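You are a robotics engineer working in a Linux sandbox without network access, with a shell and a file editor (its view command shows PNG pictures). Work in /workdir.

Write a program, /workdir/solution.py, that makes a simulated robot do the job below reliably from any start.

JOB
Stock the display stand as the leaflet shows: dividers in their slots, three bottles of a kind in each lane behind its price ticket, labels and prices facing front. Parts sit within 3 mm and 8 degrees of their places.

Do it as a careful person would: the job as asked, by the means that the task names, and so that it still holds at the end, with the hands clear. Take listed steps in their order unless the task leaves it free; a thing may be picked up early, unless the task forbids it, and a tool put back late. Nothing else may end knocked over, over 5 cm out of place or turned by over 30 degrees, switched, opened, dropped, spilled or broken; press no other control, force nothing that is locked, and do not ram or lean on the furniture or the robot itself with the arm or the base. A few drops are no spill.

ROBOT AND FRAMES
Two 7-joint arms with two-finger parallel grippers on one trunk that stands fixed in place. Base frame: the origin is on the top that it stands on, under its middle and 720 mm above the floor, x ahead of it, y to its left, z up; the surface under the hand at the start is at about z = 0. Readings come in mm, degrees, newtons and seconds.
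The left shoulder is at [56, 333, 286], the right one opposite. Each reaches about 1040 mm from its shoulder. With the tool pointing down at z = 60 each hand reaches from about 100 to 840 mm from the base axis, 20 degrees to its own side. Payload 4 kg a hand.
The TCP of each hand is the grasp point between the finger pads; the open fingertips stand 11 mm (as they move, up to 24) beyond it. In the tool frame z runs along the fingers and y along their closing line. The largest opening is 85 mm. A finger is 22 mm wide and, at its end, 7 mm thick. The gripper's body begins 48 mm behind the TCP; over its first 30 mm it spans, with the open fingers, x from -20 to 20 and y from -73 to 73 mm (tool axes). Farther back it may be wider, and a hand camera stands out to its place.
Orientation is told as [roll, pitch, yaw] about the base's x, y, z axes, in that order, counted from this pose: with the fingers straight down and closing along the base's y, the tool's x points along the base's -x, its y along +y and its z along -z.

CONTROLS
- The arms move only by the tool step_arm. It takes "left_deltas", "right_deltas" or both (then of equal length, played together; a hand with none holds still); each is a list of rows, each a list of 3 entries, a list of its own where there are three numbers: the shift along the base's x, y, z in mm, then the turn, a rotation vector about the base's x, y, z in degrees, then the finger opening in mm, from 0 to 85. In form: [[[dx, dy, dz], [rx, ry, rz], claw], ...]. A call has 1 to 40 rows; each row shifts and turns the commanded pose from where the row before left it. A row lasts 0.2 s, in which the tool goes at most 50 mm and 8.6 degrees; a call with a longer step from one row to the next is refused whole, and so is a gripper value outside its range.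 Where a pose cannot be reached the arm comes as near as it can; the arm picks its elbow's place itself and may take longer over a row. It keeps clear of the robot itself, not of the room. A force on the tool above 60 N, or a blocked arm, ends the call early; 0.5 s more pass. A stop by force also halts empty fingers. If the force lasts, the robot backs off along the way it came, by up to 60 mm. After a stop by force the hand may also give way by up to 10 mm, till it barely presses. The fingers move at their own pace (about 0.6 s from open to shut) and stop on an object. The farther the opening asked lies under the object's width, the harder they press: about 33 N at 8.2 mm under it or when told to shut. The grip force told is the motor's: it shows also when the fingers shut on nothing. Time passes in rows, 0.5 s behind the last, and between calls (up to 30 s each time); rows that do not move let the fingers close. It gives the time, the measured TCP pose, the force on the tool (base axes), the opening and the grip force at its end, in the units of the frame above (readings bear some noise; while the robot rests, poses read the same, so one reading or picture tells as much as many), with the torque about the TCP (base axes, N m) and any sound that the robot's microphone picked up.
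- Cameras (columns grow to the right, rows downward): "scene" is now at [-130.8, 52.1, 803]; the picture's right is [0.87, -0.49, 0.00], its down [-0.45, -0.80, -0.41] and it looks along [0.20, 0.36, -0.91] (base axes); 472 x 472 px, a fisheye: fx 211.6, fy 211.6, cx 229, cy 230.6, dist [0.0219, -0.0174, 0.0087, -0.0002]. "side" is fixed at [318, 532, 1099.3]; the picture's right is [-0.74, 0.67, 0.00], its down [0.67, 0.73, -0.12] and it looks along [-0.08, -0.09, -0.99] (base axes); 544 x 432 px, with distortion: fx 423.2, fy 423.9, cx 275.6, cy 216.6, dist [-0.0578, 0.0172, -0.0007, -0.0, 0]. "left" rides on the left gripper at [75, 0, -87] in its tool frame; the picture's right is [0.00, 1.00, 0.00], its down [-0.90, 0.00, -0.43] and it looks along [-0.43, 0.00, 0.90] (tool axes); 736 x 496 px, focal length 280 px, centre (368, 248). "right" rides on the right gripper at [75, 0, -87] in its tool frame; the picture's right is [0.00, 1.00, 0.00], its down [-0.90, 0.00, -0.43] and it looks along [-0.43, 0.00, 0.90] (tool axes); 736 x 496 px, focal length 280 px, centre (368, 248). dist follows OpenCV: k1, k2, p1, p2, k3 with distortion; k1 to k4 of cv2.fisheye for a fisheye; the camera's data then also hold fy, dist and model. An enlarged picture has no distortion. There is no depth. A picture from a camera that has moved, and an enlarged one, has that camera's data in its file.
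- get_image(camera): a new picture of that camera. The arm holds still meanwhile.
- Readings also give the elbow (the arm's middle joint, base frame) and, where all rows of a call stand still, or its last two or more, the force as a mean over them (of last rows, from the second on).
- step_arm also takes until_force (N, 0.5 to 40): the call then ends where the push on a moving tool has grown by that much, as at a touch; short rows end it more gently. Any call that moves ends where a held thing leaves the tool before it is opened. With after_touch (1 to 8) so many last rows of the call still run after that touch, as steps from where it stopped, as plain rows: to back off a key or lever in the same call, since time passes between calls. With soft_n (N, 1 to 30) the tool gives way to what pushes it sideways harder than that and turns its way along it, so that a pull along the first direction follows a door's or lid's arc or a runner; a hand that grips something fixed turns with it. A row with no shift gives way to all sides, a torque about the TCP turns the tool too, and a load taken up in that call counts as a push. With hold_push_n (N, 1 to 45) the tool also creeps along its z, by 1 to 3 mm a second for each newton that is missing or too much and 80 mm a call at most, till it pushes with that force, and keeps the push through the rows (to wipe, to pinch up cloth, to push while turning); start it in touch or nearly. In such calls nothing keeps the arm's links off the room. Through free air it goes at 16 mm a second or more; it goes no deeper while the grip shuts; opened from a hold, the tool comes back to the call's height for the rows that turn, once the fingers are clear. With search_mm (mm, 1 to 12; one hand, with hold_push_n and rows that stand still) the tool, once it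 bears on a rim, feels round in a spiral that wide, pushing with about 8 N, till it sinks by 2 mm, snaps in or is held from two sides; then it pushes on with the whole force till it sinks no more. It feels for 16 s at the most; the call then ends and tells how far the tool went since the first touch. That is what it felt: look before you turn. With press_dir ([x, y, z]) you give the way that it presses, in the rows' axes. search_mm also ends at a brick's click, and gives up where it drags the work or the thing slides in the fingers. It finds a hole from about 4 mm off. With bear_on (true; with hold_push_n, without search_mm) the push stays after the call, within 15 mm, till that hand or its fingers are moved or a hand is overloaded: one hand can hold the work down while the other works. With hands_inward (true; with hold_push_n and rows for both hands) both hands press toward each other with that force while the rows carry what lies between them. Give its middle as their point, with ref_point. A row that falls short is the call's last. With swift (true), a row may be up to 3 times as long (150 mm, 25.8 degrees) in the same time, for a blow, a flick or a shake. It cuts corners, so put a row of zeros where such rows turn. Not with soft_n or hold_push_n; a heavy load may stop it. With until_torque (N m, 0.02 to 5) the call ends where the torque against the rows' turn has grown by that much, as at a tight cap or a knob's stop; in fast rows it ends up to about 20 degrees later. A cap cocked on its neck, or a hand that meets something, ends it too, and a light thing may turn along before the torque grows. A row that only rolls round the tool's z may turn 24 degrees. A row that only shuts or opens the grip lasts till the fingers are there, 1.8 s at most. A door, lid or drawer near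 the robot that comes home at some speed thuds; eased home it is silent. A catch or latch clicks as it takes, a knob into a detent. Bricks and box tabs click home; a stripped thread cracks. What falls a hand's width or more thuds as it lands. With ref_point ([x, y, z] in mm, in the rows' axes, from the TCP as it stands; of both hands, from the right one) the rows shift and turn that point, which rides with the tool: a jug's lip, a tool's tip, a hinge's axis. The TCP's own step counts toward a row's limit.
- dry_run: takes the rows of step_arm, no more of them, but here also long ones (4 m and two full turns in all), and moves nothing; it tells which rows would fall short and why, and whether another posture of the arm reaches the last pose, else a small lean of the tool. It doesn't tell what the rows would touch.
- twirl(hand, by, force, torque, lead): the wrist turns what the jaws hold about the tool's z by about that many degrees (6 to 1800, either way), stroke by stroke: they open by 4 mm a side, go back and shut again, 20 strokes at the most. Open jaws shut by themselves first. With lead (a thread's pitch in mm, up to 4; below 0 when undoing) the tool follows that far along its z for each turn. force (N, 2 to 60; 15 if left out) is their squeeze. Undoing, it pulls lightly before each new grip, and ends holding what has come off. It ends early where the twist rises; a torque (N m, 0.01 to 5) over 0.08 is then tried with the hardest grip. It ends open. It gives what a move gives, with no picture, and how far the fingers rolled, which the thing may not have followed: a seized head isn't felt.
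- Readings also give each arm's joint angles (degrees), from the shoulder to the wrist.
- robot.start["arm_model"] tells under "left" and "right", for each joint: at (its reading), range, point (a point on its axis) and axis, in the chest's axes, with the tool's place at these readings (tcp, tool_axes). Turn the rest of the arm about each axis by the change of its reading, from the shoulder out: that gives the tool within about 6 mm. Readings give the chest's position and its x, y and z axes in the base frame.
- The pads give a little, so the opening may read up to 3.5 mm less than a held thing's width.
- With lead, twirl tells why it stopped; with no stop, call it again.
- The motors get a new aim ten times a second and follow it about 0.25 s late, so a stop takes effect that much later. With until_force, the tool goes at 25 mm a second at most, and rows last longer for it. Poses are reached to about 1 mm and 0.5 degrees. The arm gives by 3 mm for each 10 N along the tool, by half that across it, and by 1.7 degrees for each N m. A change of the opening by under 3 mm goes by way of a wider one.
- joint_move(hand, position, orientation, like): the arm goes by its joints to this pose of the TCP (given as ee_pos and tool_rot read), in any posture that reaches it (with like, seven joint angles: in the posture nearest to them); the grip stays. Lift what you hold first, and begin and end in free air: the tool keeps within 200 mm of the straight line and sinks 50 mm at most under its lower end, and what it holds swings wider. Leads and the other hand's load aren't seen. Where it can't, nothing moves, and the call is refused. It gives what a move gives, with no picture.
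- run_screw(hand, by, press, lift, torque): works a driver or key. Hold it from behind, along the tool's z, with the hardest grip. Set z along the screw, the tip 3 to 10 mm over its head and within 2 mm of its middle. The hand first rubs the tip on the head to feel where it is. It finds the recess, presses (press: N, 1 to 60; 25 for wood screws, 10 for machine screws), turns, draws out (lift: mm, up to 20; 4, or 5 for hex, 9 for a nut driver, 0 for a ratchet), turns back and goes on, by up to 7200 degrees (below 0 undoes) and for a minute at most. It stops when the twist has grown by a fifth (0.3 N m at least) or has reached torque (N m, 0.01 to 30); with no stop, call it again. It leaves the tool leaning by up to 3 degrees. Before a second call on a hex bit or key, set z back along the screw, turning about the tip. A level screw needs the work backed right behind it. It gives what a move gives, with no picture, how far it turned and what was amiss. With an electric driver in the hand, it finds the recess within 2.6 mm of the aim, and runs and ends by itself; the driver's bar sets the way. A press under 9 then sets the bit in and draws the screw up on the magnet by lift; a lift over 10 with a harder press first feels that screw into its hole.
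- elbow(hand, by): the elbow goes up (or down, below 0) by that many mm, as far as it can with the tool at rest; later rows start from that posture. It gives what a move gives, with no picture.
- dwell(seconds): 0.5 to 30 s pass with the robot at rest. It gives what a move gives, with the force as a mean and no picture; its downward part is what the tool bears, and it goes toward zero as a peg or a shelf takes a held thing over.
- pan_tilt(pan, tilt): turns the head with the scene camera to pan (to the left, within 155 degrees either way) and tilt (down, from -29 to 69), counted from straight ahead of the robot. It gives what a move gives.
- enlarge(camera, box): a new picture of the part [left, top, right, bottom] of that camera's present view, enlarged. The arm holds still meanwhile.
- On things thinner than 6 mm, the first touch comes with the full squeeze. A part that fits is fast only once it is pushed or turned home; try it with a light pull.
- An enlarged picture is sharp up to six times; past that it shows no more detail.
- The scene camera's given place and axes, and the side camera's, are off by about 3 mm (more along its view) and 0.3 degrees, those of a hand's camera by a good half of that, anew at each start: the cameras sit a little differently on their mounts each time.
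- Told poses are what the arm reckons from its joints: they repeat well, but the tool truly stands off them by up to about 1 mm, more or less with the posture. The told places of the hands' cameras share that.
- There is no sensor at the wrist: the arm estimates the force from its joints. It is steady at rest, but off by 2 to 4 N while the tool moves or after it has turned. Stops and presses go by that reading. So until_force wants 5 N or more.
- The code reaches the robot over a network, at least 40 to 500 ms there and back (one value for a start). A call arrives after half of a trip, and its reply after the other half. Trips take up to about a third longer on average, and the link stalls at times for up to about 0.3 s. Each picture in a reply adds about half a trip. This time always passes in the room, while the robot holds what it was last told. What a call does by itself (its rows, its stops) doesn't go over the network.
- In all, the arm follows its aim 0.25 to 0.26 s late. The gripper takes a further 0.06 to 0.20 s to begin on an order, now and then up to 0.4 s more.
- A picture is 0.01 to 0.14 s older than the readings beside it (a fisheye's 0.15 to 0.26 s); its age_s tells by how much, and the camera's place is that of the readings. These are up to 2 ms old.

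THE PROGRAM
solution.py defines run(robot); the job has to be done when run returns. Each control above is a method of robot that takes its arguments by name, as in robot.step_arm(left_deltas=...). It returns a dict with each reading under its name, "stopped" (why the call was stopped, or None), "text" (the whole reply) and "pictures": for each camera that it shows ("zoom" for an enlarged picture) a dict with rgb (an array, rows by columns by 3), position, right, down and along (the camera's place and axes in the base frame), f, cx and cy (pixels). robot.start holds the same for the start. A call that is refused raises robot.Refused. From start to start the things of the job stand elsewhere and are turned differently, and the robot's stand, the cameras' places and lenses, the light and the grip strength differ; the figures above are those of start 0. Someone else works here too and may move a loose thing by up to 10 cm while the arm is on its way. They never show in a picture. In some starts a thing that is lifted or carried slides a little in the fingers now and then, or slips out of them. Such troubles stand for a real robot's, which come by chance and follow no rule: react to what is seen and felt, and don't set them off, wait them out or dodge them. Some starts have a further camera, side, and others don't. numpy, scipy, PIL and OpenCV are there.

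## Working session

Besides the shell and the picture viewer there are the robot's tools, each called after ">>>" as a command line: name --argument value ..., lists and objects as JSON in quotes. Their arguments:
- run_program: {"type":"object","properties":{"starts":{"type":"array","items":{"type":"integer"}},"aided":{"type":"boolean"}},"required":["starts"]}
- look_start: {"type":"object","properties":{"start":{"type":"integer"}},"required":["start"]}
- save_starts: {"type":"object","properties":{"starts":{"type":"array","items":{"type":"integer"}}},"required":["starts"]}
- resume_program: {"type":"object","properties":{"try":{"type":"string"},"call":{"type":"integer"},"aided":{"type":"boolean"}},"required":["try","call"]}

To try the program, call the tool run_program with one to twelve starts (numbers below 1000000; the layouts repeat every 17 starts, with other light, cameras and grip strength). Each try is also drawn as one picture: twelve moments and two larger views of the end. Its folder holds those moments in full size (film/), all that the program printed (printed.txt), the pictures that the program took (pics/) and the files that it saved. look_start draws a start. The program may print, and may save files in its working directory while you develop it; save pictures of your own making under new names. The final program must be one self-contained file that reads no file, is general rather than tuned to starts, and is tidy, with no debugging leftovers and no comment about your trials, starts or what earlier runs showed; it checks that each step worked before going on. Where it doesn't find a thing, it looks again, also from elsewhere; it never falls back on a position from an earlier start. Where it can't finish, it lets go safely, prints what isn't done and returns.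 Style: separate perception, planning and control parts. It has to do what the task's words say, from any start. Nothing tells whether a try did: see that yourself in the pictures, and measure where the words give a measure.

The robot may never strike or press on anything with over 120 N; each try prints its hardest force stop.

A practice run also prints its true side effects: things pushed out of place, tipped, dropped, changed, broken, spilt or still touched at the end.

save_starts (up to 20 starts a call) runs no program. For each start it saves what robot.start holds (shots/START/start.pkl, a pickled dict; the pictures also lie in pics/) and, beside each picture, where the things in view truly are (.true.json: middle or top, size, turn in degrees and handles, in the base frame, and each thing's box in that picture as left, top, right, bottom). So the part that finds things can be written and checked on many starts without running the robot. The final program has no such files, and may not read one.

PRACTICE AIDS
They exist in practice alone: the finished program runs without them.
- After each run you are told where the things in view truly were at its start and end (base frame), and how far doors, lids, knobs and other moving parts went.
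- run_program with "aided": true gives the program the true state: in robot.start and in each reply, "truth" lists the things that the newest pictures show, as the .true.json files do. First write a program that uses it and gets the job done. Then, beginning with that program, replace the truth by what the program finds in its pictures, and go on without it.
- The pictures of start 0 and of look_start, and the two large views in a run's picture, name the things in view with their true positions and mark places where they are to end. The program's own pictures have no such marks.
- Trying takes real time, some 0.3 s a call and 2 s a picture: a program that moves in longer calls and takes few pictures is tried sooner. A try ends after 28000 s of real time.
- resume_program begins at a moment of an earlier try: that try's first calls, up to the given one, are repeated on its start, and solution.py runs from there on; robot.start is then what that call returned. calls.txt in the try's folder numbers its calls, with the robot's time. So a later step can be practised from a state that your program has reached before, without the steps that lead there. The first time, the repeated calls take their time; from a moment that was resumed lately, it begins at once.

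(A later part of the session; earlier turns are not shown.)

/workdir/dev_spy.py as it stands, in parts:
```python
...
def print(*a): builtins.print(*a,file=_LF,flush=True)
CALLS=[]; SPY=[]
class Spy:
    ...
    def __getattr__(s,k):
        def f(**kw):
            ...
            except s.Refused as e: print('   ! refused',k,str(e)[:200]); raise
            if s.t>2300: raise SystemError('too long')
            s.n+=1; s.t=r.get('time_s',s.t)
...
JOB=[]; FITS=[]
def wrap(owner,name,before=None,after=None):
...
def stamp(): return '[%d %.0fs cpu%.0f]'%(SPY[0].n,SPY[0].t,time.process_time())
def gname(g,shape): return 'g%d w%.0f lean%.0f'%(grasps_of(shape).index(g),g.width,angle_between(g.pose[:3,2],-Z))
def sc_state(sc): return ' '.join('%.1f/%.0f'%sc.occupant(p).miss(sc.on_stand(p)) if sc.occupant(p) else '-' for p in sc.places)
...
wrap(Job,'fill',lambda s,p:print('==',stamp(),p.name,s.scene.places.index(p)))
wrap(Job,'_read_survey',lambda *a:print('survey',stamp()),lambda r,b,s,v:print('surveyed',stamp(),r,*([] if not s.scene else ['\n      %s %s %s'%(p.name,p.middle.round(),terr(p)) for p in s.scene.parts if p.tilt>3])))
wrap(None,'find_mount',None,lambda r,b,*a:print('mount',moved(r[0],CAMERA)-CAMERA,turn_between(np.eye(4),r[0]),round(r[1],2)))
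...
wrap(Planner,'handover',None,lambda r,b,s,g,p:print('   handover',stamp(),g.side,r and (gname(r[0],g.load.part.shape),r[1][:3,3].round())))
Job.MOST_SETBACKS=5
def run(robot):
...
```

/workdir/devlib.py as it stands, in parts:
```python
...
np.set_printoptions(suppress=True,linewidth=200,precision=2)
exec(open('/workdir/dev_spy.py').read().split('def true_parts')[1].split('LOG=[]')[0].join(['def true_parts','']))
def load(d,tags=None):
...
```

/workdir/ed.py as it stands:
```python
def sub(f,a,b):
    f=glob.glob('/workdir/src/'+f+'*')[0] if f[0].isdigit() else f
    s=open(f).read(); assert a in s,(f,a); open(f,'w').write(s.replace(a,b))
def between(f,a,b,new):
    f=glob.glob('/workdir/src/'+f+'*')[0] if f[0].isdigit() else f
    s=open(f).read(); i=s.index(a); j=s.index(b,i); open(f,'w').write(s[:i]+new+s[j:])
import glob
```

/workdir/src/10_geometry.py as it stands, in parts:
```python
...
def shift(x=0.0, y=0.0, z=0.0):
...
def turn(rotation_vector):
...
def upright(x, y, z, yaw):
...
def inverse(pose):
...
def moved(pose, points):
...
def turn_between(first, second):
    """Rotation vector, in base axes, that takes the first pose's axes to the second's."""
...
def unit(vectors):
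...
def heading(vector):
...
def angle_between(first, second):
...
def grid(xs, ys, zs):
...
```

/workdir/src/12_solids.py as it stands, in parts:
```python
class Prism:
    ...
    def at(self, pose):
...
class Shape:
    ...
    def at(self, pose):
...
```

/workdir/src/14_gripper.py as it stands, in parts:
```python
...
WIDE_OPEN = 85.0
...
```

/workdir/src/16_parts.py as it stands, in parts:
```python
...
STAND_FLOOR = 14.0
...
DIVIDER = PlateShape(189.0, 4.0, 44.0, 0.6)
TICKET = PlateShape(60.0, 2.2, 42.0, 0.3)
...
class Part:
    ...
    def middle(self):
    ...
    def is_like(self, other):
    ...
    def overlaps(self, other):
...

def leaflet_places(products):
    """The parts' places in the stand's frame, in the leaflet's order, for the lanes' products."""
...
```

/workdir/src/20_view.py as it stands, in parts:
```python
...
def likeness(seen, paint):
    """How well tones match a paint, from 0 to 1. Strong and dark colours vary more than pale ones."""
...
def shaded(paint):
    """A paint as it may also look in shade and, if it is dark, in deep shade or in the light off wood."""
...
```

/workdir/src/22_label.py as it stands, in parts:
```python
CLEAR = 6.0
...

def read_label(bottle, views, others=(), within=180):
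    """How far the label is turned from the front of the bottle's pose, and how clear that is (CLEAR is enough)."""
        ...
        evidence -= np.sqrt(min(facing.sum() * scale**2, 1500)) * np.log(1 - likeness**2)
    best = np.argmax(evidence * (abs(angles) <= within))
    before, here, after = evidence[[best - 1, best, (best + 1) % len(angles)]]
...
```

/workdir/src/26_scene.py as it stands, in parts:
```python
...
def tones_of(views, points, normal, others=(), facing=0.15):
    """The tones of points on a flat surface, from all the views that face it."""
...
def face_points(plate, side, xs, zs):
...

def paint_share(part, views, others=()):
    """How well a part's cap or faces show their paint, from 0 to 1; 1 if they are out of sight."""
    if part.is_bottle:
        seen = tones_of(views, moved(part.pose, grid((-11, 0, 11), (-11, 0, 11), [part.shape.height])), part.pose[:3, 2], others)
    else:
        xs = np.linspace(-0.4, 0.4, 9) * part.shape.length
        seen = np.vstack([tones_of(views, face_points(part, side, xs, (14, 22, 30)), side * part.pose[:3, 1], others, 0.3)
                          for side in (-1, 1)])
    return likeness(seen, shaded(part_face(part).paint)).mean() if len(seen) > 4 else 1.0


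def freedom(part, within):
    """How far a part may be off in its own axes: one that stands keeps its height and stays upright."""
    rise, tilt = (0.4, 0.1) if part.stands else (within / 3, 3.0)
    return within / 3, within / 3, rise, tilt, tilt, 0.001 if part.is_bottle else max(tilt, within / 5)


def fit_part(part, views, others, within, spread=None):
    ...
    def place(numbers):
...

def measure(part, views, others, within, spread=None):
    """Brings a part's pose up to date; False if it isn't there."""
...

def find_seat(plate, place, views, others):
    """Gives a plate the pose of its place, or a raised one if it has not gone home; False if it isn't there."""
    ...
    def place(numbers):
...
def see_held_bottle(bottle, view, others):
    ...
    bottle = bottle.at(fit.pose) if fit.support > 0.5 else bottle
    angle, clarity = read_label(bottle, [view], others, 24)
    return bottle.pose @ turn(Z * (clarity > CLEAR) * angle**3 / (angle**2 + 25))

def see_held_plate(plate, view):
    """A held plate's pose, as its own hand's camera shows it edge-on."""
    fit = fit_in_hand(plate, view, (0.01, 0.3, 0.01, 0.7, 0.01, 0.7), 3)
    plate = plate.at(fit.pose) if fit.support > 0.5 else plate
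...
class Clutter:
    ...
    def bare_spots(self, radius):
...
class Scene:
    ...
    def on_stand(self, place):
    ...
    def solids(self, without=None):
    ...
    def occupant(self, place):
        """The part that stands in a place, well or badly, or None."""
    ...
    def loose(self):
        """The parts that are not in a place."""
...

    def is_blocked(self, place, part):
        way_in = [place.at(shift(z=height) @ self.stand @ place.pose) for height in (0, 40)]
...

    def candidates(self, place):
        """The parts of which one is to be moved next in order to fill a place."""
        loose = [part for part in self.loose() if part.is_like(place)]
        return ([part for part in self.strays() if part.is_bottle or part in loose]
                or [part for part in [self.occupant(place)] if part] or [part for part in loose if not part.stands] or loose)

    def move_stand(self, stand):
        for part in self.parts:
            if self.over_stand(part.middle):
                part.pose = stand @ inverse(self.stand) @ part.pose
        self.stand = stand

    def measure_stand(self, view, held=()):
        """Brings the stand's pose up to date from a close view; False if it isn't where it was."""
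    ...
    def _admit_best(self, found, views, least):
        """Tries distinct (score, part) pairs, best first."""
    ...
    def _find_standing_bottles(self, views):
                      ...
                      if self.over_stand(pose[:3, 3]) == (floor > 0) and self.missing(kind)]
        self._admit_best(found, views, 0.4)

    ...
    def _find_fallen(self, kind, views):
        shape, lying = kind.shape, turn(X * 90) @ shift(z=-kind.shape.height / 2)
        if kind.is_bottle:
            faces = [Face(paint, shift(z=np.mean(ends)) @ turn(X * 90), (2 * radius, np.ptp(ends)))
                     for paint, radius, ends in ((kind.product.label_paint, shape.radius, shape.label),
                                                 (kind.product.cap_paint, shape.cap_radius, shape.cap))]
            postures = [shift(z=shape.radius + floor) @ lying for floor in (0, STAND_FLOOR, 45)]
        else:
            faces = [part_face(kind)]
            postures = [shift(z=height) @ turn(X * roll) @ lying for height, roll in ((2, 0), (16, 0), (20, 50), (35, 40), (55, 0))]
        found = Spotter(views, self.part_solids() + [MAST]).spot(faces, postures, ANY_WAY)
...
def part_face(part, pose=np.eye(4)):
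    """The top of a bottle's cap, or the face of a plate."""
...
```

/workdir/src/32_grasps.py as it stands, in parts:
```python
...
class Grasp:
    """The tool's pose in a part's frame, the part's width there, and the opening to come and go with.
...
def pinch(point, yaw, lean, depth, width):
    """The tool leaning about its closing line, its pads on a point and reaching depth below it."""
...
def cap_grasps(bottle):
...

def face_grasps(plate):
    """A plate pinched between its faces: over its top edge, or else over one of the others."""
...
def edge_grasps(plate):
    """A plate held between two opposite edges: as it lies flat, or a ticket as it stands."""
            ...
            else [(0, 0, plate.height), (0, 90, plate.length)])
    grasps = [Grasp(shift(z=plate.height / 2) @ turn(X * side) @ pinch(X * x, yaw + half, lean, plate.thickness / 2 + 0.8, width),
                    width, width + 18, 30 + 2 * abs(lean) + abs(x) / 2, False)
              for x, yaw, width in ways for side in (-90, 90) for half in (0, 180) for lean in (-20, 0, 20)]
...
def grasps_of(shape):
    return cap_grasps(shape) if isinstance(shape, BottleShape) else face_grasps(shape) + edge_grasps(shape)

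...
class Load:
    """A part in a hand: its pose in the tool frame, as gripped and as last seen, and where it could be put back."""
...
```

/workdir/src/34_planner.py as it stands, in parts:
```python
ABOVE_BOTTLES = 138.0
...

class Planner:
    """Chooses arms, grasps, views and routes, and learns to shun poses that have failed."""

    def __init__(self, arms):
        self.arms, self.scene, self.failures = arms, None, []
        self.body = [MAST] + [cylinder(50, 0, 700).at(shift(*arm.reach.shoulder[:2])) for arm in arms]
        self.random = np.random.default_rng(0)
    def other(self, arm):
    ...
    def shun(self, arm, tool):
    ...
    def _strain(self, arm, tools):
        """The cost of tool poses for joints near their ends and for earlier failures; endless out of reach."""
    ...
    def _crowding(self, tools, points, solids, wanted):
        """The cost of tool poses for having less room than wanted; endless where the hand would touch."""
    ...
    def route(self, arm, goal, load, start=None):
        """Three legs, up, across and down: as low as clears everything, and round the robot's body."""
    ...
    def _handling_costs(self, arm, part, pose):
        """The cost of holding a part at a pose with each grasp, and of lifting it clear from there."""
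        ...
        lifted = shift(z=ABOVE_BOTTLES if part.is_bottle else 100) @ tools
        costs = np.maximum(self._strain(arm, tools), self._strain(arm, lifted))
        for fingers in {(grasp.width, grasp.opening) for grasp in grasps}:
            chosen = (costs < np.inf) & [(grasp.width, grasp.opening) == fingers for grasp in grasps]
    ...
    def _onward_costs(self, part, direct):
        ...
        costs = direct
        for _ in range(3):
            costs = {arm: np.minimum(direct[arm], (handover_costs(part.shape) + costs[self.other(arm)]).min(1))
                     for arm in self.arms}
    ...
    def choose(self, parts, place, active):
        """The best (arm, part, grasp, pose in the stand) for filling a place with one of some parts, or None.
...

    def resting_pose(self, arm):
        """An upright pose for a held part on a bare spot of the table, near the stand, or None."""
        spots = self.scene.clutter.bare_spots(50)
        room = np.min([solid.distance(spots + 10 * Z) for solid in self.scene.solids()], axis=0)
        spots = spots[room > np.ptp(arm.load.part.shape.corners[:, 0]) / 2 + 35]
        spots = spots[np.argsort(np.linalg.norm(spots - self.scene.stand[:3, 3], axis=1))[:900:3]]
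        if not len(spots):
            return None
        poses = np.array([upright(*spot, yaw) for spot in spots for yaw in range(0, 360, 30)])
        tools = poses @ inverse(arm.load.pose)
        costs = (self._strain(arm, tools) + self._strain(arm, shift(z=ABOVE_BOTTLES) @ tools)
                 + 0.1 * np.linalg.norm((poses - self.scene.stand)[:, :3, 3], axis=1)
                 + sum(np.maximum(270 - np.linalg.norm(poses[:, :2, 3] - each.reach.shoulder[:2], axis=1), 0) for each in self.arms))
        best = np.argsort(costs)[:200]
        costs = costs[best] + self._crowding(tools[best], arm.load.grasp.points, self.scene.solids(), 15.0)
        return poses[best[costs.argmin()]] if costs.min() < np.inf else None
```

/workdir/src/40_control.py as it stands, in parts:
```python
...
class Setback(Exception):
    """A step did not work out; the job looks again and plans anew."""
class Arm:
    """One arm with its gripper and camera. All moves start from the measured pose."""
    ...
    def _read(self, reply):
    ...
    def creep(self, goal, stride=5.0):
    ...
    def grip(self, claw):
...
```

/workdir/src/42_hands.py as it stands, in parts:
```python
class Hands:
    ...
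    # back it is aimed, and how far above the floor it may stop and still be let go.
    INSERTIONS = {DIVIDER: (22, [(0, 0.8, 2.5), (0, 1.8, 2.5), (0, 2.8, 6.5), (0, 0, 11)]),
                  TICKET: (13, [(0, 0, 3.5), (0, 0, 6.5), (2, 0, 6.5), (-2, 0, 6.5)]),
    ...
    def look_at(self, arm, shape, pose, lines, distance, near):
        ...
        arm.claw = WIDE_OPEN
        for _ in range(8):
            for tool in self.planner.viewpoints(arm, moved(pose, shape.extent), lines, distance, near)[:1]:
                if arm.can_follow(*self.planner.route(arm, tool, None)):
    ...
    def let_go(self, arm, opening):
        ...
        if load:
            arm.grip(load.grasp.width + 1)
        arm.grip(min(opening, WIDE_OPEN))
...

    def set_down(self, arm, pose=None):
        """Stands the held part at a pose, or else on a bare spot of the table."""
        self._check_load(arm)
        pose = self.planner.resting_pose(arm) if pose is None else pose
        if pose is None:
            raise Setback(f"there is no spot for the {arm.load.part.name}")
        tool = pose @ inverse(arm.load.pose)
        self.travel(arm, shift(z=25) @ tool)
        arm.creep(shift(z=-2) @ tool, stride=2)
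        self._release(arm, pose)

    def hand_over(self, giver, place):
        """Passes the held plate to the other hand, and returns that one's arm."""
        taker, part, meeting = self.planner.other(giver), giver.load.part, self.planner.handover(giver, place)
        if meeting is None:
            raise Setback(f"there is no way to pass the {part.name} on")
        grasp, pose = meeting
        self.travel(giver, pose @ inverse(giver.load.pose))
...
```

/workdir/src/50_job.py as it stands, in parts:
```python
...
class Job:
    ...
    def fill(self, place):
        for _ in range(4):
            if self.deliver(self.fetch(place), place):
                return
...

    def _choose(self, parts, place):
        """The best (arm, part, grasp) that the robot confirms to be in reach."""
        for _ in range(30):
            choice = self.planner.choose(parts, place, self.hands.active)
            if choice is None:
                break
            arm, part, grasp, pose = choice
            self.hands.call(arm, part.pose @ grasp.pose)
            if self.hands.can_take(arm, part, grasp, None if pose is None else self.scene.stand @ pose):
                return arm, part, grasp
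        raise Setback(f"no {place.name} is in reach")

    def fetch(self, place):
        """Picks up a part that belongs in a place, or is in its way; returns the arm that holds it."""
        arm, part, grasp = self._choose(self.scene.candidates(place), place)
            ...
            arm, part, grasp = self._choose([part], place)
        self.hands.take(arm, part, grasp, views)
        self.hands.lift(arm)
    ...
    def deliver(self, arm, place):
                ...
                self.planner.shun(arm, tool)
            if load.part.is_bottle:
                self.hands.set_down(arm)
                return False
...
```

```bash
cd /workdir && cat t22.py; cat > t32.py <<'E'
import pickle,glob,numpy as np
for d in sorted(glob.glob('runs/013_start*')):
    if not glob.glob(d+'/calls.pkl'): continue
    C=pickle.load(open(d+'/calls.pkl','rb')); out=[]
    for i,(k,kw,r) in enumerate(C):
        if k!='step_arm': continue
        for s in('left','right'):
            if s+'_deltas' in kw and len(kw[s+'_deltas'])==1 and kw[s+'_deltas'][0][2] in(40,42,47):
                out.append((kw[s+'_deltas'][0][2],C[i-1][2].get(s+'_width'),r[s+'_width'],r[s+'_finger_force'],C[i+1][2][s+'_width']))
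    print(d); print(' ; '.join(' '.join(map(str,o)) for o in sorted(out)))
E
python3 t32.py
```

```text
exec(open('devlib.py').read())
import re
R=[]
for d in sys.argv[1:]:
    L=lazy(d); C=pickle.load(open(d+'/calls.pkl','rb'))
    G=[list(g) for k,g in itertools.groupby(L,key=lambda l:l['tag']) if k.endswith('inspect')]
    rel=[]
    for line in open(d+'/log.txt'):
        if line.startswith('=='): k=int(line.split()[-1])
        m=re.match(r'   release \[(\d+) .*?\] \[(.*?)\] \[(.*)\]',line)
        if m and k>=7: rel.append((int(m[1]),k,np.array(m[2].split(),float),m[3]))
    for g in G:
        new=[r for r in rel if r[0]<g[0]['n']]; rel=rel[len(new):]
        if not new or len(g)<4: continue
        sc=Scene(g[-1]['stand'],PRODUCTS); sc.parts=[KINDS[n].at(p) for n,p in g[-1]['parts']]
        for n,k,off,F in {r[1]:r for r in new}.values():
            p=sc.occupant(sc.places[k])
            if not p: continue
            l=[l for l in L if l['n']<n][-1]; s=l['side']
            e=moved(inverse(sc.stand),p.middle)-sc.places[k].middle
            Rt=(inverse(l['tool'])@sc.stand)[:3,:3]; dd=Rt@((e-off)*[1,1,0]); R.append(np.r_[off,e,dd])
            if np.linalg.norm(dd)>float(os.environ.get('M',0)): print(d[14:],k,s[0],n,'off',off.round(1),'seen',e[:2].round(1),'diff(tool)',dd[:2].round(1),'F',F,'w',C[n-1][2][s+'_width'],C[n][2][s+'_width'],'T' if C[n-1][2]['stopped'] else '')
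R=np.array(R); print(len(R),R.mean(0),R.std(0))
runs/013_start2

runs/013_start3
40.0 40.0 40.5 0.1 47.6 ; 42.0 40.8 42.3 0.1 49.6 ; 47.0 40.5 47.6 0.1 47.6 ; 47.0 46.4 46.8 0.0 54.1
runs/013_start5
40.0 39.5 40.8 0.2 47.6 ; 40.0 39.5 42.9 0.1 50.7 ; 40.0 40.0 40.0 0.0 47.3 ; 40.0 40.0 40.0 0.1 46.8 ; 42.0 40.3 42.4 0.1 49.7 ; 42.0 40.8 41.6 0.0 48.9 ; 42.0 40.8 42.4 0.1 49.7 ; 47.0 40.0 46.8 0.0 47.3 ; 47.0 40.0 47.3 0.0 47.3 ; 47.0 40.8 47.6 0.0 47.6 ; 47.0 42.9 50.7 0.0 46.8 ; 47.0 46.0 47.3 0.0 54.3 ; 47.0 46.0 47.6 0.1 54.3 ; 47.0 46.3 47.3 0.1 54.3
runs/013_start6
40.0 39.5 39.9 0.1 46.7 ; 40.0 39.5 40.3 0.0 47.1 ; 40.0 39.9 40.3 0.0 47.5 ; 40.0 39.9 40.3 0.3 47.5 ; 42.0 40.7 41.4 0.0 48.6 ; 42.0 40.7 41.4 0.1 48.6 ; 42.0 40.7 41.4 0.1 48.6 ; 42.0 40.7 41.4 0.3 48.6 ; 42.0 40.7 42.2 0.5 48.6 ; 42.0 40.7 42.6 0.1 49.8 ; 47.0 39.9 46.7 0.0 46.7 ; 47.0 40.3 47.1 0.0 47.1 ; 47.0 40.3 47.5 0.0 47.5 ; 47.0 40.3 47.5 0.2 47.5 ; 47.0 46.0 46.7 0.1 54.0 ; 47.0 46.0 47.1 0.2 54.3 ; 47.0 46.4 47.5 0.3 54.7
runs/013_start8
40.0 39.6 40.0 1.1 46.7 ; 40.0 39.6 40.5 0.0 47.1 ; 40.0 40.0 40.5 0.1 47.1 ; 42.0 40.5 41.6 0.1 48.8 ; 42.0 40.5 42.3 0.0 49.2 ; 42.0 40.5 42.3 0.0 49.2 ; 42.0 40.7 41.6 0.1 48.8 ; 42.0 40.7 42.3 0.0 49.7 ; 47.0 40.0 46.7 0.0 46.7 ; 47.0 40.5 47.1 0.1 47.1 ; 47.0 40.5 47.1 0.1 47.1 ; 47.0 46.5 46.7 0.1 54.1 ; 47.0 46.5 47.1 0.1 54.5 ; 47.0 46.5 47.6 0.0 54.5
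runs/013_start9
40.0 39.6 40.3 0.0 47.5 ; 40.0 40.1 40.1 0.0 47.3 ; 40.0 40.1 40.1 0.1 46.8 ; 42.0 40.3 42.5 0.0 49.2 ; 42.0 40.8 42.0 0.1 49.2 ; 42.0 40.8 42.5 0.0 49.7 ; 42.0 40.8 42.5 0.2 49.7 ; 47.0 40.1 46.8 0.1 46.8 ; 47.0 40.1 47.3 0.0 47.3 ; 47.0 40.3 47.5 0.1 47.5 ; 47.0 46.1 47.3 0.0 54.5 ; 47.0 46.1 47.5 0.0 54.5 ; 47.0 46.3 46.8 0.1 54.0
```

```bash
cd /workdir && ls runs; grep -H "slipped" runs/*/log.txt runs/*/printed.txt | cut -c1-150
```

```text
002_start0
003_start0
004_start9
005_start10
005_start3
006_start9
007_start0
007_start1
007_start2
007_start3
007_start4
007_start5
007_start6
007_start7
008_start0
008_start4
009_start0
009_start1
009_start16
009_start4
010_start0
010_start1
010_start13
010_start4
010_start7
010_start9
011_start0
011_start1
011_start13
011_start4
011_start7
011_start9
012_start1
013_start2
013_start3
013_start5
013_start6
013_start8
013_start9
runs/011_start13/log.txt:Setback: the lutein bottle slipped out of the right hand
runs/013_start2/log.txt:Setback: the iron bottle slipped out of the left hand
runs/013_start3/log.txt:Setback: the iron bottle slipped out of the left hand
runs/013_start8/log.txt:Setback: the lutein bottle slipped out of the left hand
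runs/013_start9/log.txt:Setback: the iron bottle slipped out of the left hand
```

```bash
cd /workdir && for r in 011_start13 013_start2 013_start3 013_start8 013_start9; do echo "## $r"; grep -E "^(==|Setback|      |surveyed|   can_take)" runs/$r/log.txt | grep -B2 -A7 -m1 "slipped" | cut -c1-150; done
```

```text
## 011_start13
== [801 1433s cpu101] lutein bottle 11
   can_take True right lutein bottle [273. 172.  65.] g85 w41 lean0 direct twist 15.8
Setback: the lutein bottle slipped out of the right hand
## 013_start2
== [294 503s cpu40] iron bottle 7
   can_take True left iron bottle [322. 724.  56.] g4 w46 lean0 direct twist 3.7
Setback: the iron bottle slipped out of the left hand
surveyed [355 636s cpu69] [] 
      iron bottle [405. 786.  28.] terr [ 1.6 -1.2  2. ] yaw 179 tilt 88/90
== [355 636s cpu69] iron bottle 7
Setback: no iron bottle is in reach
surveyed [401 760s cpu97] [] 
      iron bottle [406. 786.  33.] terr [ 2.9 -1.4  6.8] yaw 178 tilt 88/90
== [401 760s cpu97] iron bottle 7
## 013_start3
== [343 531s cpu45] iron bottle 10
   can_take True left iron bottle [420. 544.  56.] g148 w46 lean0 direct twist 16.5
Setback: the iron bottle slipped out of the left hand
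surveyed [406 650s cpu74] [] 
      iron bottle [416. 610.  26.] terr [ 0.3 -0.3  0.3] yaw 180 tilt 91/90
== [406 650s cpu74] iron bottle 10
   can_take True left iron bottle [416. 610.  26.] g52 w46 lean45 regrasp twist 3.3
Setback: the iron bottle is not where it was
surveyed [459 779s cpu102] [] 
      iron bottle [416. 610.  26.] terr [ 0.5 -0.5  0. ] yaw -180 tilt 90/90
## 013_start8
== [427 711s cpu53] lutein bottle 11
   can_take True left lutein bottle [202.  34.  50.] g58 w41 lean0 direct twist 8.0
Setback: the lutein bottle slipped out of the left hand
surveyed [492 843s cpu84] [] 
      lutein bottle [ 243. -139.   61.] terr [ 4.9 -0.5  3.4] yaw 38 tilt 71/63
== [492 843s cpu84] lutein bottle 11
   can_take True right lutein bottle [ 243. -139.   61.] g67 w41 lean0 regrasp twist 6.7
   can_take True right lutein bottle [315. 126.  51.] g166 w41 lean0 direct twist 36.8
== [537 931s cpu87] fish oil bottle 12
   can_take True right fish oil bottle [323.  40.  47.] g31 w39 lean0 direct twist 0.2
## 013_start9
== [271 464s cpu40] iron bottle 7
   can_take True left iron bottle [358. 190.  56.] g67 w46 lean0 direct twist 23.2
Setback: the iron bottle slipped out of the left hand
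surveyed [331 597s cpu65] []
== [331 597s cpu65] iron bottle 7
   can_take True right iron bottle [173. 276.  57.] g4 w46 lean0 direct twist 11.9
== [354 642s cpu67] lutein bottle 8
   can_take True right lutein bottle [109. 145.  50.] g4 w41 lean0 direct twist 6.9
== [377 678s cpu69] fish oil bottle 9
   can_take True right fish oil bottle [272. 190.  47.] g4 w39 lean0 direct twist 11.2
```

```bash
cd /workdir && cat > e1.py <<'E'
exec(open('ed.py').read())
sub('42','arm.grip(load.grasp.width + 1)','arm.grip(min(arm.opening + 2.3, WIDE_OPEN))')
sub('26','(0.01, 0.3, 0.01, 0.7, 0.01, 0.7)','(0.01, 0.5, 0.01, 0.15, 0.01, 0.15)')
between('42','    INSERTIONS = {','\n\n    def __init__','''    INSERTIONS = {DIVIDER: (22, [(0, 0.8, 2.5), (0, 1.8, 2.5), (1.2, 1.5, 6), (-1.2, 1.5, 6), (0, 2.8, 6.5), (0, 0, 11)]),
                  TICKET: (13, [(0, 0, 3.5), (0, 0, 6.5), (1.5, 0.8, 6.5), (-1.5, -0.8, 6.5), (1.5, -0.8, 6.5), (-1.5, 0.8, 6.5)]),
                  BottleShape: (22, [(0, 0, 4), (0, 0, 4), (0, 1.5, 6), (0, -1.5, 8)])}''')
# perception
between('26','def paint_share','def freedom','''def paint_share(part, views, others=()):
    """How well a part's cap or faces show their paint, from 0 to 1; 1 if they are out of sight."""
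    shape, axis = part.shape, part.pose[:3, 2]
    if not part.is_bottle:
        patches = [(face_points(part, side, np.linspace(-0.4, 0.4, 9) * shape.length, (14, 22, 30)), side * part.pose[:3, 1])
                   for side in (-1, 1)]
    elif part.tilt < 45:
        patches = [(moved(part.pose, grid((-11, 0, 11), (-11, 0, 11), [shape.height])), axis)]
    else:
        up = unit(Z - axis * axis[2])
        patches = [(moved(part.pose, grid([0], [0], np.linspace(*shape.cap, 9)[2:-2])) + shape.cap_radius * up, up)]
    seen = np.vstack([tones_of(views, points, normal, others, 0.3) for points, normal in patches])
    return likeness(seen, shaded(part_face(part).paint)).mean() if len(seen) > 4 else 1.0


''')
between('26','def measure(','def find_seat','''def settled(part):
    """A part's pose, made exact if it nearly stands or lies flat, on the table or on the stand's floor."""
    up = part.pose[2, :3]
    if part.is_bottle:
        rests = [(Z, part.shape.height / 2), (unit(up * [1, 1, 0]), part.shape.radius)]
    else:
        rests = [(Y * np.sign(up[1]), part.shape.thickness / 2)]
    for (ideal, height), floor in itertools.product(rests, (0, STAND_FLOOR)):
        if angle_between(up, ideal) < 3.5 and abs(part.middle[2] - floor - height) < 3.5:
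            pose = part.pose @ turn(np.degrees(np.cross(ideal, up)))
            return shift(*(*part.middle[:2], floor + height) - part.at(pose).middle) @ pose
    return part.pose


def measure(part, views, others, within):
    """Brings a part's pose up to date; False if it isn't there."""
    fit = fit_part(part, views, others, within)
    found = fit.support > 0.45 and paint_share(part.at(fit.pose), views, others) > 0.2
    if found:
        part.pose = fit.pose if part.stands else settled(part.at(fit.pose))
    return found


''')
sub('26','self._admit_best(found, views, 0.4)','self._admit_best(found, views, 0.25)')
between('26','    def candidates','    def move_stand','''    def candidates(self, place):
        """The parts of which one is to be moved next in order to fill a place."""
        strays = [part for part in self.strays() if part.is_bottle or part.is_like(place) or self._blocks(part, place)]
        return strays or [part for part in [self.occupant(place)] if part] or [part for part in self.loose() if part.is_like(place)]

    def neighbours(self, parts):
        """The bottles that may keep a hand from some parts, the nearest first."""
        def distance(other):
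            return min((solid.distance(moved(part.pose, part.shape.skin)).min() for part in parts for solid in other.solids),
                       default=np.inf)
        return sorted((other for other in self.parts if other.is_bottle and other not in parts and distance(other) < 50), key=distance)

''')
between('26','    def is_blocked','    def candidates','''    def _blocks(self, part, place):
        way_in = [place.at(shift(z=height) @ self.stand @ place.pose) for height in (0, 40)]
        return any(part.overlaps(way) or way.overlaps(part) for way in way_in)

    def is_blocked(self, place, part):
        return any(self._blocks(stray, place) for stray in self.strays() if stray is not part)

''')
# grasps
sub('32','def face_grasps','''def side_grasps(bottle):
    """A lying bottle held across its body or cap; where there is little room, by the very fingertips."""
    ways = [(bottle.radius, height, lean) for height in (20, 40, bottle.label[1] - 6) for lean in (-20, 0, 20)]
    ways += [(bottle.cap_radius, bottle.height - 9, lean) for lean in (-20, 0, 20)]
    return [Grasp(upright(0, 0, height, yaw) @ turn(Y * (90 + lean)) @ pinch(0 * Z, half, 0, depth, 2 * radius),
                  round(2 * radius), round(2 * radius) + spare, cost + abs(lean) + abs(height - 50) / 5, False)
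            for radius, height, lean in ways for depth, spare, cost in ((8, 8, 110), (1, 4, 170))
            for yaw in range(0, 360, 15) for half in (0, 180)]


def face_grasps''')
sub('32','    return cap_grasps(shape) if isinstance(shape, BottleShape) else face_grasps(shape) + edge_grasps(shape)','''    kinds = (cap_grasps, side_grasps) if isinstance(shape, BottleShape) else (face_grasps, edge_grasps)
    return [grasp for kind in kinds for grasp in kind(shape)]''')
sub('32','plate.thickness / 2 + 0.8, width),\n                    width, width + 18,','plate.thickness / 2 + 1.3, width),\n                    width, width + 18,')
sub('34','''        costs = np.maximum(self._strain(arm, tools), self._strain(arm, lifted))
''','''        costs = np.maximum(self._strain(arm, tools), self._strain(arm, lifted)) + slant_costs(tools)
''')
sub('34','class Planner:','''def slant_costs(tools):
    """The cost of tool poses for slanting so much that the wrist comes low."""
    slant = angle_between(tools[:, :3, 2], -Z)
    return np.where(slant < 68, 2 * np.maximum(slant - 50, 0), np.inf)


class Planner:''')
s=open('src/34_planner.py').read(); i=s.index('    def resting_pose')
open('src/34_planner.py','w').write(s[:i]+'''    def resting_pose(self, arm):
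        """A pose for a held part on a bare spot of the table near the stand, upright if the hold allows it, or None."""
        load, spots = arm.load, self.scene.clutter.bare_spots(50)
        final = [grasp.final or not load.part.is_bottle for grasp in grasps_of(load.part.shape)]
        for posture in (np.eye(4), lying(load.part.shape, -load.pose[2, :3])):
            size = np.linalg.norm(moved(posture, load.part.shape.corners)[:, :2], axis=1).max()
            free = spots[np.min([solid.distance(spots + 10 * Z) for solid in self.scene.solids() + self.body], axis=0) > size + 35]
            free = free[np.argsort(np.linalg.norm(free - self.scene.stand[:3, 3], axis=1))[:900:3]]
            poses = np.array([upright(*spot, yaw) @ posture for spot in free for yaw in range(0, 360, 30)]).reshape(-1, 4, 4)
            tools = poses @ inverse(load.pose)
            costs = (self._strain(arm, tools) + self._strain(arm, shift(z=ABOVE_BOTTLES) @ tools) + slant_costs(tools)
                     + 0.1 * np.linalg.norm((poses - self.scene.stand)[:, :3, 3], axis=1))
            for each in self.arms:
                costs += np.maximum(270 - np.linalg.norm(poses[:, :2, 3] - each.reach.shoulder[:2], axis=1), 0)
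            for index in (index for index in np.argsort(costs)[:400] if costs[index] < np.inf):
                if (self._crowding(tools[[index]], load.grasp.points, self.scene.solids(), 15.0)[0] < 20
                        and min(self._handling_costs(each, load.part, poses[index])[final].min() for each in self.arms) < 30):
                    return poses[index]
        return None


''')
sub('16','def leaflet_places','''def lying(shape, up=Y):
    """The pose of a part that lies on the table over the origin, with the side toward one of its directions up."""
    if isinstance(shape, BottleShape):
        return shift(z=shape.radius) @ turn(X * 90) @ upright(0, 0, -shape.height / 2, 90 - heading(up))
    return shift(z=shape.thickness / 2) @ turn(X * np.copysign(90, up[1])) @ shift(z=-shape.height / 2)


def leaflet_places''')
between('26','        shape, lying = kind','        if kind.is_bottle:\n            faces','        shape = kind.shape\n')
sub('26','[shift(z=shape.radius + floor) @ lying for floor in (0, STAND_FLOOR, 45)]','[shift(z=floor) @ lying(shape) for floor in (0, STAND_FLOOR, 45)]')
sub('26','turn(X * roll) @ lying for height, roll in ((2, 0), (16, 0),','turn(X * roll) @ lying(shape) for height, roll in ((0, 0), (14, 0),')
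between('42','    def set_down','    def hand_over','''    def set_down(self, arm, pose=None):
        """Puts the held part down at a pose, or else on a bare spot of the table."""
        self._check_load(arm)
        for _ in range(10):
            pose = self.planner.resting_pose(arm) if pose is None else pose
            if pose is None:
                break
            tool = pose @ inverse(arm.load.pose)
            if arm.can_follow(*self.planner.route(arm, tool, arm.load)):
                self.travel(arm, shift(z=25) @ tool)
                arm.creep(shift(z=-2) @ tool, stride=2)
                return self._release(arm, pose)
            self.planner.shun(arm, tool)
            pose = None
        raise Setback(f"there is no spot for the {arm.load.part.name}")

''')
sub('42','''        if load.part.is_bottle:
            load.pose = inverse(arm.pose) @ see_held''','''        if load.grasp.final and load.part.is_bottle:
            load.pose = inverse(arm.pose) @ see_held''')
sub('50','for _ in range(4):\n            if self.deliver','for _ in range(8):\n            if self.deliver')
between('50','    def _choose','    def fetch','''    def _choose(self, parts, place):
        """The best (arm, part, grasp) that the robot confirms to be in reach; failing that, one for a neighbour."""
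        for group in [parts] + [[neighbour] for neighbour in self.scene.neighbours(parts)]:
            for _ in range(30):
                choice = self.planner.choose(group, place, self.hands.active)
                if choice is None:
                    break
                arm, part, grasp, pose = choice
                self.hands.call(arm, part.pose @ grasp.pose)
                if self.hands.can_take(arm, part, grasp, None if pose is None else self.scene.stand @ pose):
                    return arm, part, grasp
        raise Setback(f"no {place.name} is in reach")

''')
sub('50','''            if load.part.is_bottle:
                self.hands.set_down(arm)''','''            if load.part.is_bottle or not load.part.is_like(place):
                self.hands.set_down(arm)''')
E
python3 e1.py && cat t15.py | head -40; sed -n 1,200p src/50_job.py | grep -n "turn_between(part.pose"
```

```text
__name__='x'; exec(open('t14.py').read())
class FakeRobot:
    def __init__(s,st): s.start=st
    def get_image(s,camera): return s.start
def setup(i):
    T,s=layout(i); S,P=true_parts(T); r=FakeRobot(s); arms=[Arm(r,'left'),Arm(r,'right')]; pl=Planner(arms); sc=pl.scene=Scene(S,PRODUCTS)
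    tk=sorted([p for p in P if p.shape is TICKET],key=lambda p:p.pose[1,3])
    if len(tk)==2: tk.insert(0,tk[0].at(2*tk[0].pose-tk[1].pose)); P.append(tk[0])
    for p,pr in zip(tk,(IRON,FISH_OIL,LUTEIN)): p.product=pr
    sc.parts=P; sc.holders=[x for p in P if not p.is_bottle for x in holder_of(p)]
    return arms,pl,sc
if sys.argv[0]=='t15.py':
  for i in map(int,sys.argv[1:]):
    arms,pl,sc=setup(i); act=arms[0]; out=[]; t=time.time(); tr=0
    for place in sc.places:
        c=pl.choose(sc.candidates(place),place,act)
        if c is None: out.append('NONE'); continue
        act,part,g,pose=c; s='%s%.0f'%(act.side[0],angle_between(g.pose[:3,2],-Z))
        if pose is None: s+='*'
        else:
            t1=time.time(); legs=pl.route(act,sc.stand@pose@g.pose,Load(part,g,inverse(g.pose)),part.pose@g.pose); tr+=time.time()-t1
            s+='/m%.0f/h%.0f'%(act.reach.margin(np.array(sum(legs,[part.pose@g.pose]))).min(),legs[0][0][2,3])
        out.append(s); sc.parts.remove(part); sc.parts.append(sc.on_stand(place))
    print(i,round(time.time()-t),round(tr),*out)
151:            if np.linalg.norm(turn_between(part.pose, expected.pose)) < 12:
```

```bash
cd /workdir && cat > e2.py <<'E'
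exec(open('ed.py').read())
between('50','''        for _ in range(3):
            expected''','        self.hands.take(','''        while True:
            examined, expected = (arm, part), part.pose
            views = self.hands.examine(arm, part, part.pose @ grasp.pose)
            if not part.stands or np.linalg.norm(turn_between(part.pose, expected)) > 12:
                arm, part, grasp = self._choose([part], place)
            if (arm, part) == examined:
                break
''')
sub('50','        while True:\n            examined','        for _ in range(4):\n            examined')
sub('22',', within=180','')
sub('22','np.argmax(evidence * (abs(angles) <= within))','np.argmax(evidence)')
sub('26','''[view], others, 24)
    return bottle.pose @ turn(Z * (clarity > CLEAR) * angle''','''[view], others)
    return bottle.pose @ turn(Z * (clarity > CLEAR and abs(angle) < 18) * angle''')
sub('dev_spy.py',"if s.t>2300","if s.t>LIMIT")
sub('dev_spy.py',"CALLS=[]; SPY=[]","CALLS=[]; SPY=[]; LIMIT=2300")
sub('dev_spy.py',"for p in s.scene.parts if p.tilt>3])))","for p in s.scene.parts if p.tilt>3]),*['\\n      TRUE %s %s tilt %s'%(t['name'],t['centre'],t['tilt']) for t in SPY[0].truth or [] if t['tilt']>4]))")
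sub('dev_spy.py',"'g%d w%.0f lean%.0f'%(grasps_of(shape).index(g),g.width,","'g%d w%.0f/%.0f lean%.0f'%(grasps_of(shape).index(g),g.width,g.opening,")
sub('dev_spy.py',"Job.MOST_SETBACKS=5","wrap(Planner,'resting_pose',None,lambda r,b,s,a:print('   rest',stamp(),r is not None and (r[:3,3].round(),r[:3,2])))\nJob.MOST_SETBACKS=5")
E
python3 e2.py; cat > dev_drop.py <<'E'


LIMIT=3000; Job.MOST_SETBACKS=8
DROP=dict(armed=None,n=0,rng=None,last=False)
P_BOTTLE,P_PLATE,MOST_DROPS=0.5,0.0,4
def _arm_drop(s,arm,pose):
    if DROP['rng'] is None: DROP['rng']=np.random.default_rng(int(SPY[0].start['pictures']['left']['rgb'].sum()))
    g=DROP['rng']
    if DROP['n']<MOST_DROPS and g.random()<(P_BOTTLE if arm.load.part.is_bottle else P_PLATE): DROP['armed']=g.uniform(0.15,1.05)
wrap(Hands,'insert',_arm_drop)
_step0=Arm._step
def _step(self,rows,**limits):
    f,DROP['armed']=DROP['armed'],None
    if f is None or not self.load: return _step0(self,rows,**limits)
    DROP['n']+=1; k=int(f*len(rows)); w=self.opening+12
    rows=(rows+[[[0,0,0],[0,0,0],0]]*3)[:k+2]; rows=rows[:k]+[[r[0],r[1],w] for r in rows[k:]]
    self._read(self.robot.step_arm(**{self.side+'_deltas':rows})); name,self.load=self.load.part.name,None
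    raise Setback('FORCED drop of %s %.2f at %s stand %s'%(name,f,self.pose[:3,3].round(),moved(inverse(JOB[0].scene.stand),self.pose[:3,3])[:2].round()))
Arm._step=_step
_try0=Job._try; SAME=[]
def _try(self,*steps):
    n=DROP['n']; filled=self.scene and sum(bool(self.scene.occupant(p)) for p in self.scene.places)
    r=_try0(self,*steps)
    if len(steps)==3:
        SAME.append(n==DROP['n'] and filled==(self.scene and sum(bool(self.scene.occupant(p)) for p in self.scene.places)))
        if SAME[-2:]==[True,True]: raise SystemError('no progress')
    return r
Job._try=_try
E
cat > t33.py <<'E'
import sys; sys.argv[0]='x'; exec(open('t15.py').read())
rng=np.random.default_rng(1)
class C:
    def room(s,p): return np.full(p.shape[:-1],50.)
    def bare_spots(s,r): return grid(np.arange(60,560,15),np.arange(-600,800,15),[0])
for i in map(int,sys.argv[1:]):
    arms,pl,sc=setup(i); sc.clutter=C()
    for place in sc.places[:7]:
        p=[p for p in sc.loose() if p.is_like(place)][0]; sc.parts.remove(p); sc.parts.append(sc.on_stand(place))
    place=sc.places[7]
    for k in range(5):
        while True:
            b=place.at(upright(rng.uniform(80,600),rng.uniform(-400,800),0,rng.uniform(0,360))@lying(place.shape))
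            if min(s.distance(moved(b.pose,b.shape.skin)).min() for s in sc.solids()+pl.body)>0: break
        sc.parts.append(b); out=[]; t=time.time()
        for j in range(4):
            c=pl.choose([b],place,arms[0])
            if c is None: out.append('NONE nb%d'%len(sc.neighbours([b]))); break
            a,_,g,pose=c; out.append('%s %s w%d/%d lean%.0f'%(b.middle.round(),a.side[0],g.width,g.opening,angle_between(g.pose[:3,2],-Z)))
            if pose is not None: break
            a.load=Load(b,g,inverse(g.pose)); sc.parts.remove(b); r=pl.resting_pose(a); a.load=None; sc.parts.append(b)
            if r is None: out.append('NOREST'); break
            b.pose=r
        print(i,round(time.time()-t),*out,b.middle.round() if c is None else ''); sc.parts.remove(b)
E
python3 t33.py 0 2 5 & python3 t15.py 0 4 > o1.txt; wait; cat o1.txt
```

```text
0 0 [573. -26.  26.] l w46/54 lean45 [525. 420.  56.] l w46/54 lean0 
0 0 [510.  91.  26.] l w46/54 lean60 [540. 435.  56.] l w46/54 lean0 
0 1 [ 94. 504.  26.] l w52/60 lean90 [525. 405.  26.] l w46/54 lean60 [555. 300.  56.] l w46/54 lean0 
0 0 [ 316. -239.   26.] l w46/54 lean45 [525. 420.  56.] l w46/54 lean0 
0 0 [186. -85.  26.] l w46/54 lean45 [525. 420.  56.] l w46/54 lean0 
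2 0 [580. 470.  26.] l w46/54 lean45 [525. 390.  56.] l w46/54 lean0 
2 1 [ 224. -207.   26.] l w52/60 lean90 [540. 420.  26.] l w46/54 lean60 [525. 345.  56.] l w46/54 lean0 
2 0 [ 348. -261.   26.] r w46/54 lean45 [480. 360.  56.] l w46/54 lean0 
2 1 [484. 336.  26.] l w52/60 lean90 [540. 420.  26.] l w46/54 lean60 [525. 345.  56.] l w46/54 lean0 
2 0 [388. -88.  26.] l w46/54 lean45 [525. 390.  56.] l w46/54 lean0 
5 0 [157. 584.  26.] l w46/54 lean45 [465.  75.  56.] l w46/54 lean0 
5 1 [ 179. -302.   26.] l w52/60 lean90 [495. 120.  26.] l w46/54 lean45 [465.  75.  56.] l w46/54 lean0 
5 0 [528. 652.  26.] l w46/54 lean60 [555. 120.  56.] l w46/54 lean0 
5 1 [ 223. -391.   26.] l w52/60 lean90 [495. 165.  26.] l w46/54 lean60 [555. 120.  56.] l w46/54 lean0 
5 0 [454. 603.  26.] l w46/54 lean60 [555. 120.  56.] l w46/54 lean0 
0 6 2 l20/m20/h135 l20/m17/h135 l20/m16/h135 r0/m37/h134 r0* r10/m10/h129 r0/m16/h128 l0/m14/h236 l0/m11/h248 l0/m11/h242 l0/m6/h260 l15/m15/h250 l15/m15/h243 l15/m1/h261 NONE l15/m5/h243
4 7 2 r10/m24/h135 r10/m20/h135 r10/m17/h135 r20/m21/h135 l30* l60* l10/m16/h129 l0/m21/h212 l0/m16/h248 l0/m21/h242 l0/m8/h260 l0/m14/h248 l0/m20/h242 l0/m7/h260 NONE r15/m13/h243
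```

```bash
cd /workdir && sed -i 's/for each in self.arms) < 30):/for each in self.arms) < 18):/' src/34_planner.py
cat build.sh; cat t27.py; echo ----; cat t29.py
```

```text
#!/bin/bash
cat /workdir/src/*.py "$@" > /workdir/solution.py; python3 -m py_compile /workdir/solution.py
exec(open('devlib.py').read())
# collect label cases: (tag, files/log entries, part name, pose(true yaw), other parts)
cases=[]
for d in sorted(glob.glob('runs/011_start*')):
    if 'start9' in d: continue
    L=lazy(d)
    for k,g in itertools.groupby(L,key=lambda l:l['tag']):
        g=list(g)
        if not(k.endswith('inspect') or k=='examine'): continue
        V=[view_of(l) for l in g[:3]]; sc=scene_of(V[0]); S,P=all_truth(V[::-1])
        if k=='examine':
            ax=unit(V[0].pose[:3,:3]@np.r_[(V[0].size/2-V[0].centre)/V[0].focal,1]); ps=[min(sc.parts,key=lambda p:angle_between(p.middle-V[0].eye,ax))]; mot=[np.eye(4)]*len(V)
        else:
            fits=[sc._fit_stand(v) for v in V]; mot=[sc.stand@inverse(f.pose) for f in fits]; V=[v.carried(m) for v,m in zip(V,mot)]; ps=[sc.occupant(p) for p in sc.places if sc.occupant(p)]
        for p in ps:
            if not p.is_bottle: continue
            q=min(P,key=lambda q:gap(q.pose,p.pose))
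            if gap(q.pose,p.pose)>8 or not measure(p,V,sc.solids(p),10): continue
            cases.append(dict(k=k,d=d,g=g[:3],mot=mot,name=p.name,pose=upright(*p.pose[:3,3],heading(q.pose[:3,0])),stand=sc.stand,others=[(o.name,o.pose) for o in sc.parts if o is not p]))
pickle.dump(cases,open('labels.pkl','wb')); print(len(cases))
----
exec(open('devlib.py').read())
src=open('src/22_label.py').read()
exec(src.replace('    return angle, max','    global X_; X_=(here,rival,INFO,best)\n    return angle, max').replace('    for view in views:','    INFO=[]\n    for view in views:').replace('        evidence -=','        INFO.append((seen.sum(),likeness,facing.mean(),scale))\n        evidence -='))
for c in pickle.load(open('labels.pkl','rb')):
    p=KINDS[c['name']].at(c['pose']); loc=moved(inverse(c['stand']),p.middle); ins=(abs(loc[:2])<110).all()
    ys=[moved(inverse(c['stand']),q[:3,3]) for n,q in c['others'] if 'bottle' in n]
    front=not any(abs(y[0]-loc[0])<20 and -110<y[1]<loc[1] for y in ys)
    if c['k']=='examine':
        if ins: continue
    elif not front: continue
    V=[view_of(l).carried(m) for l,m in zip(c['g'],c['mot'])];  o=STAND.at(c['stand'])+[s for n,q in c['others'] for s in KINDS[n].at(q).solids]
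    if ins: V=V[1:2]
    a,cl=read_label(p,V,o); h,r,I,b=X_
    print('%s %s %s %s y%.0f err %.0f ev %.0f here %.0f'%(c['k'][-7:],c['name'][:4],c['d'][14:],c['g'][0]['n'],loc[1]*ins,a,h-r,h)+' '+' '.join('%d:%.2f f%.2f s%.1f'%(n,l[b],f,s) for n,l,f,s in I))
```

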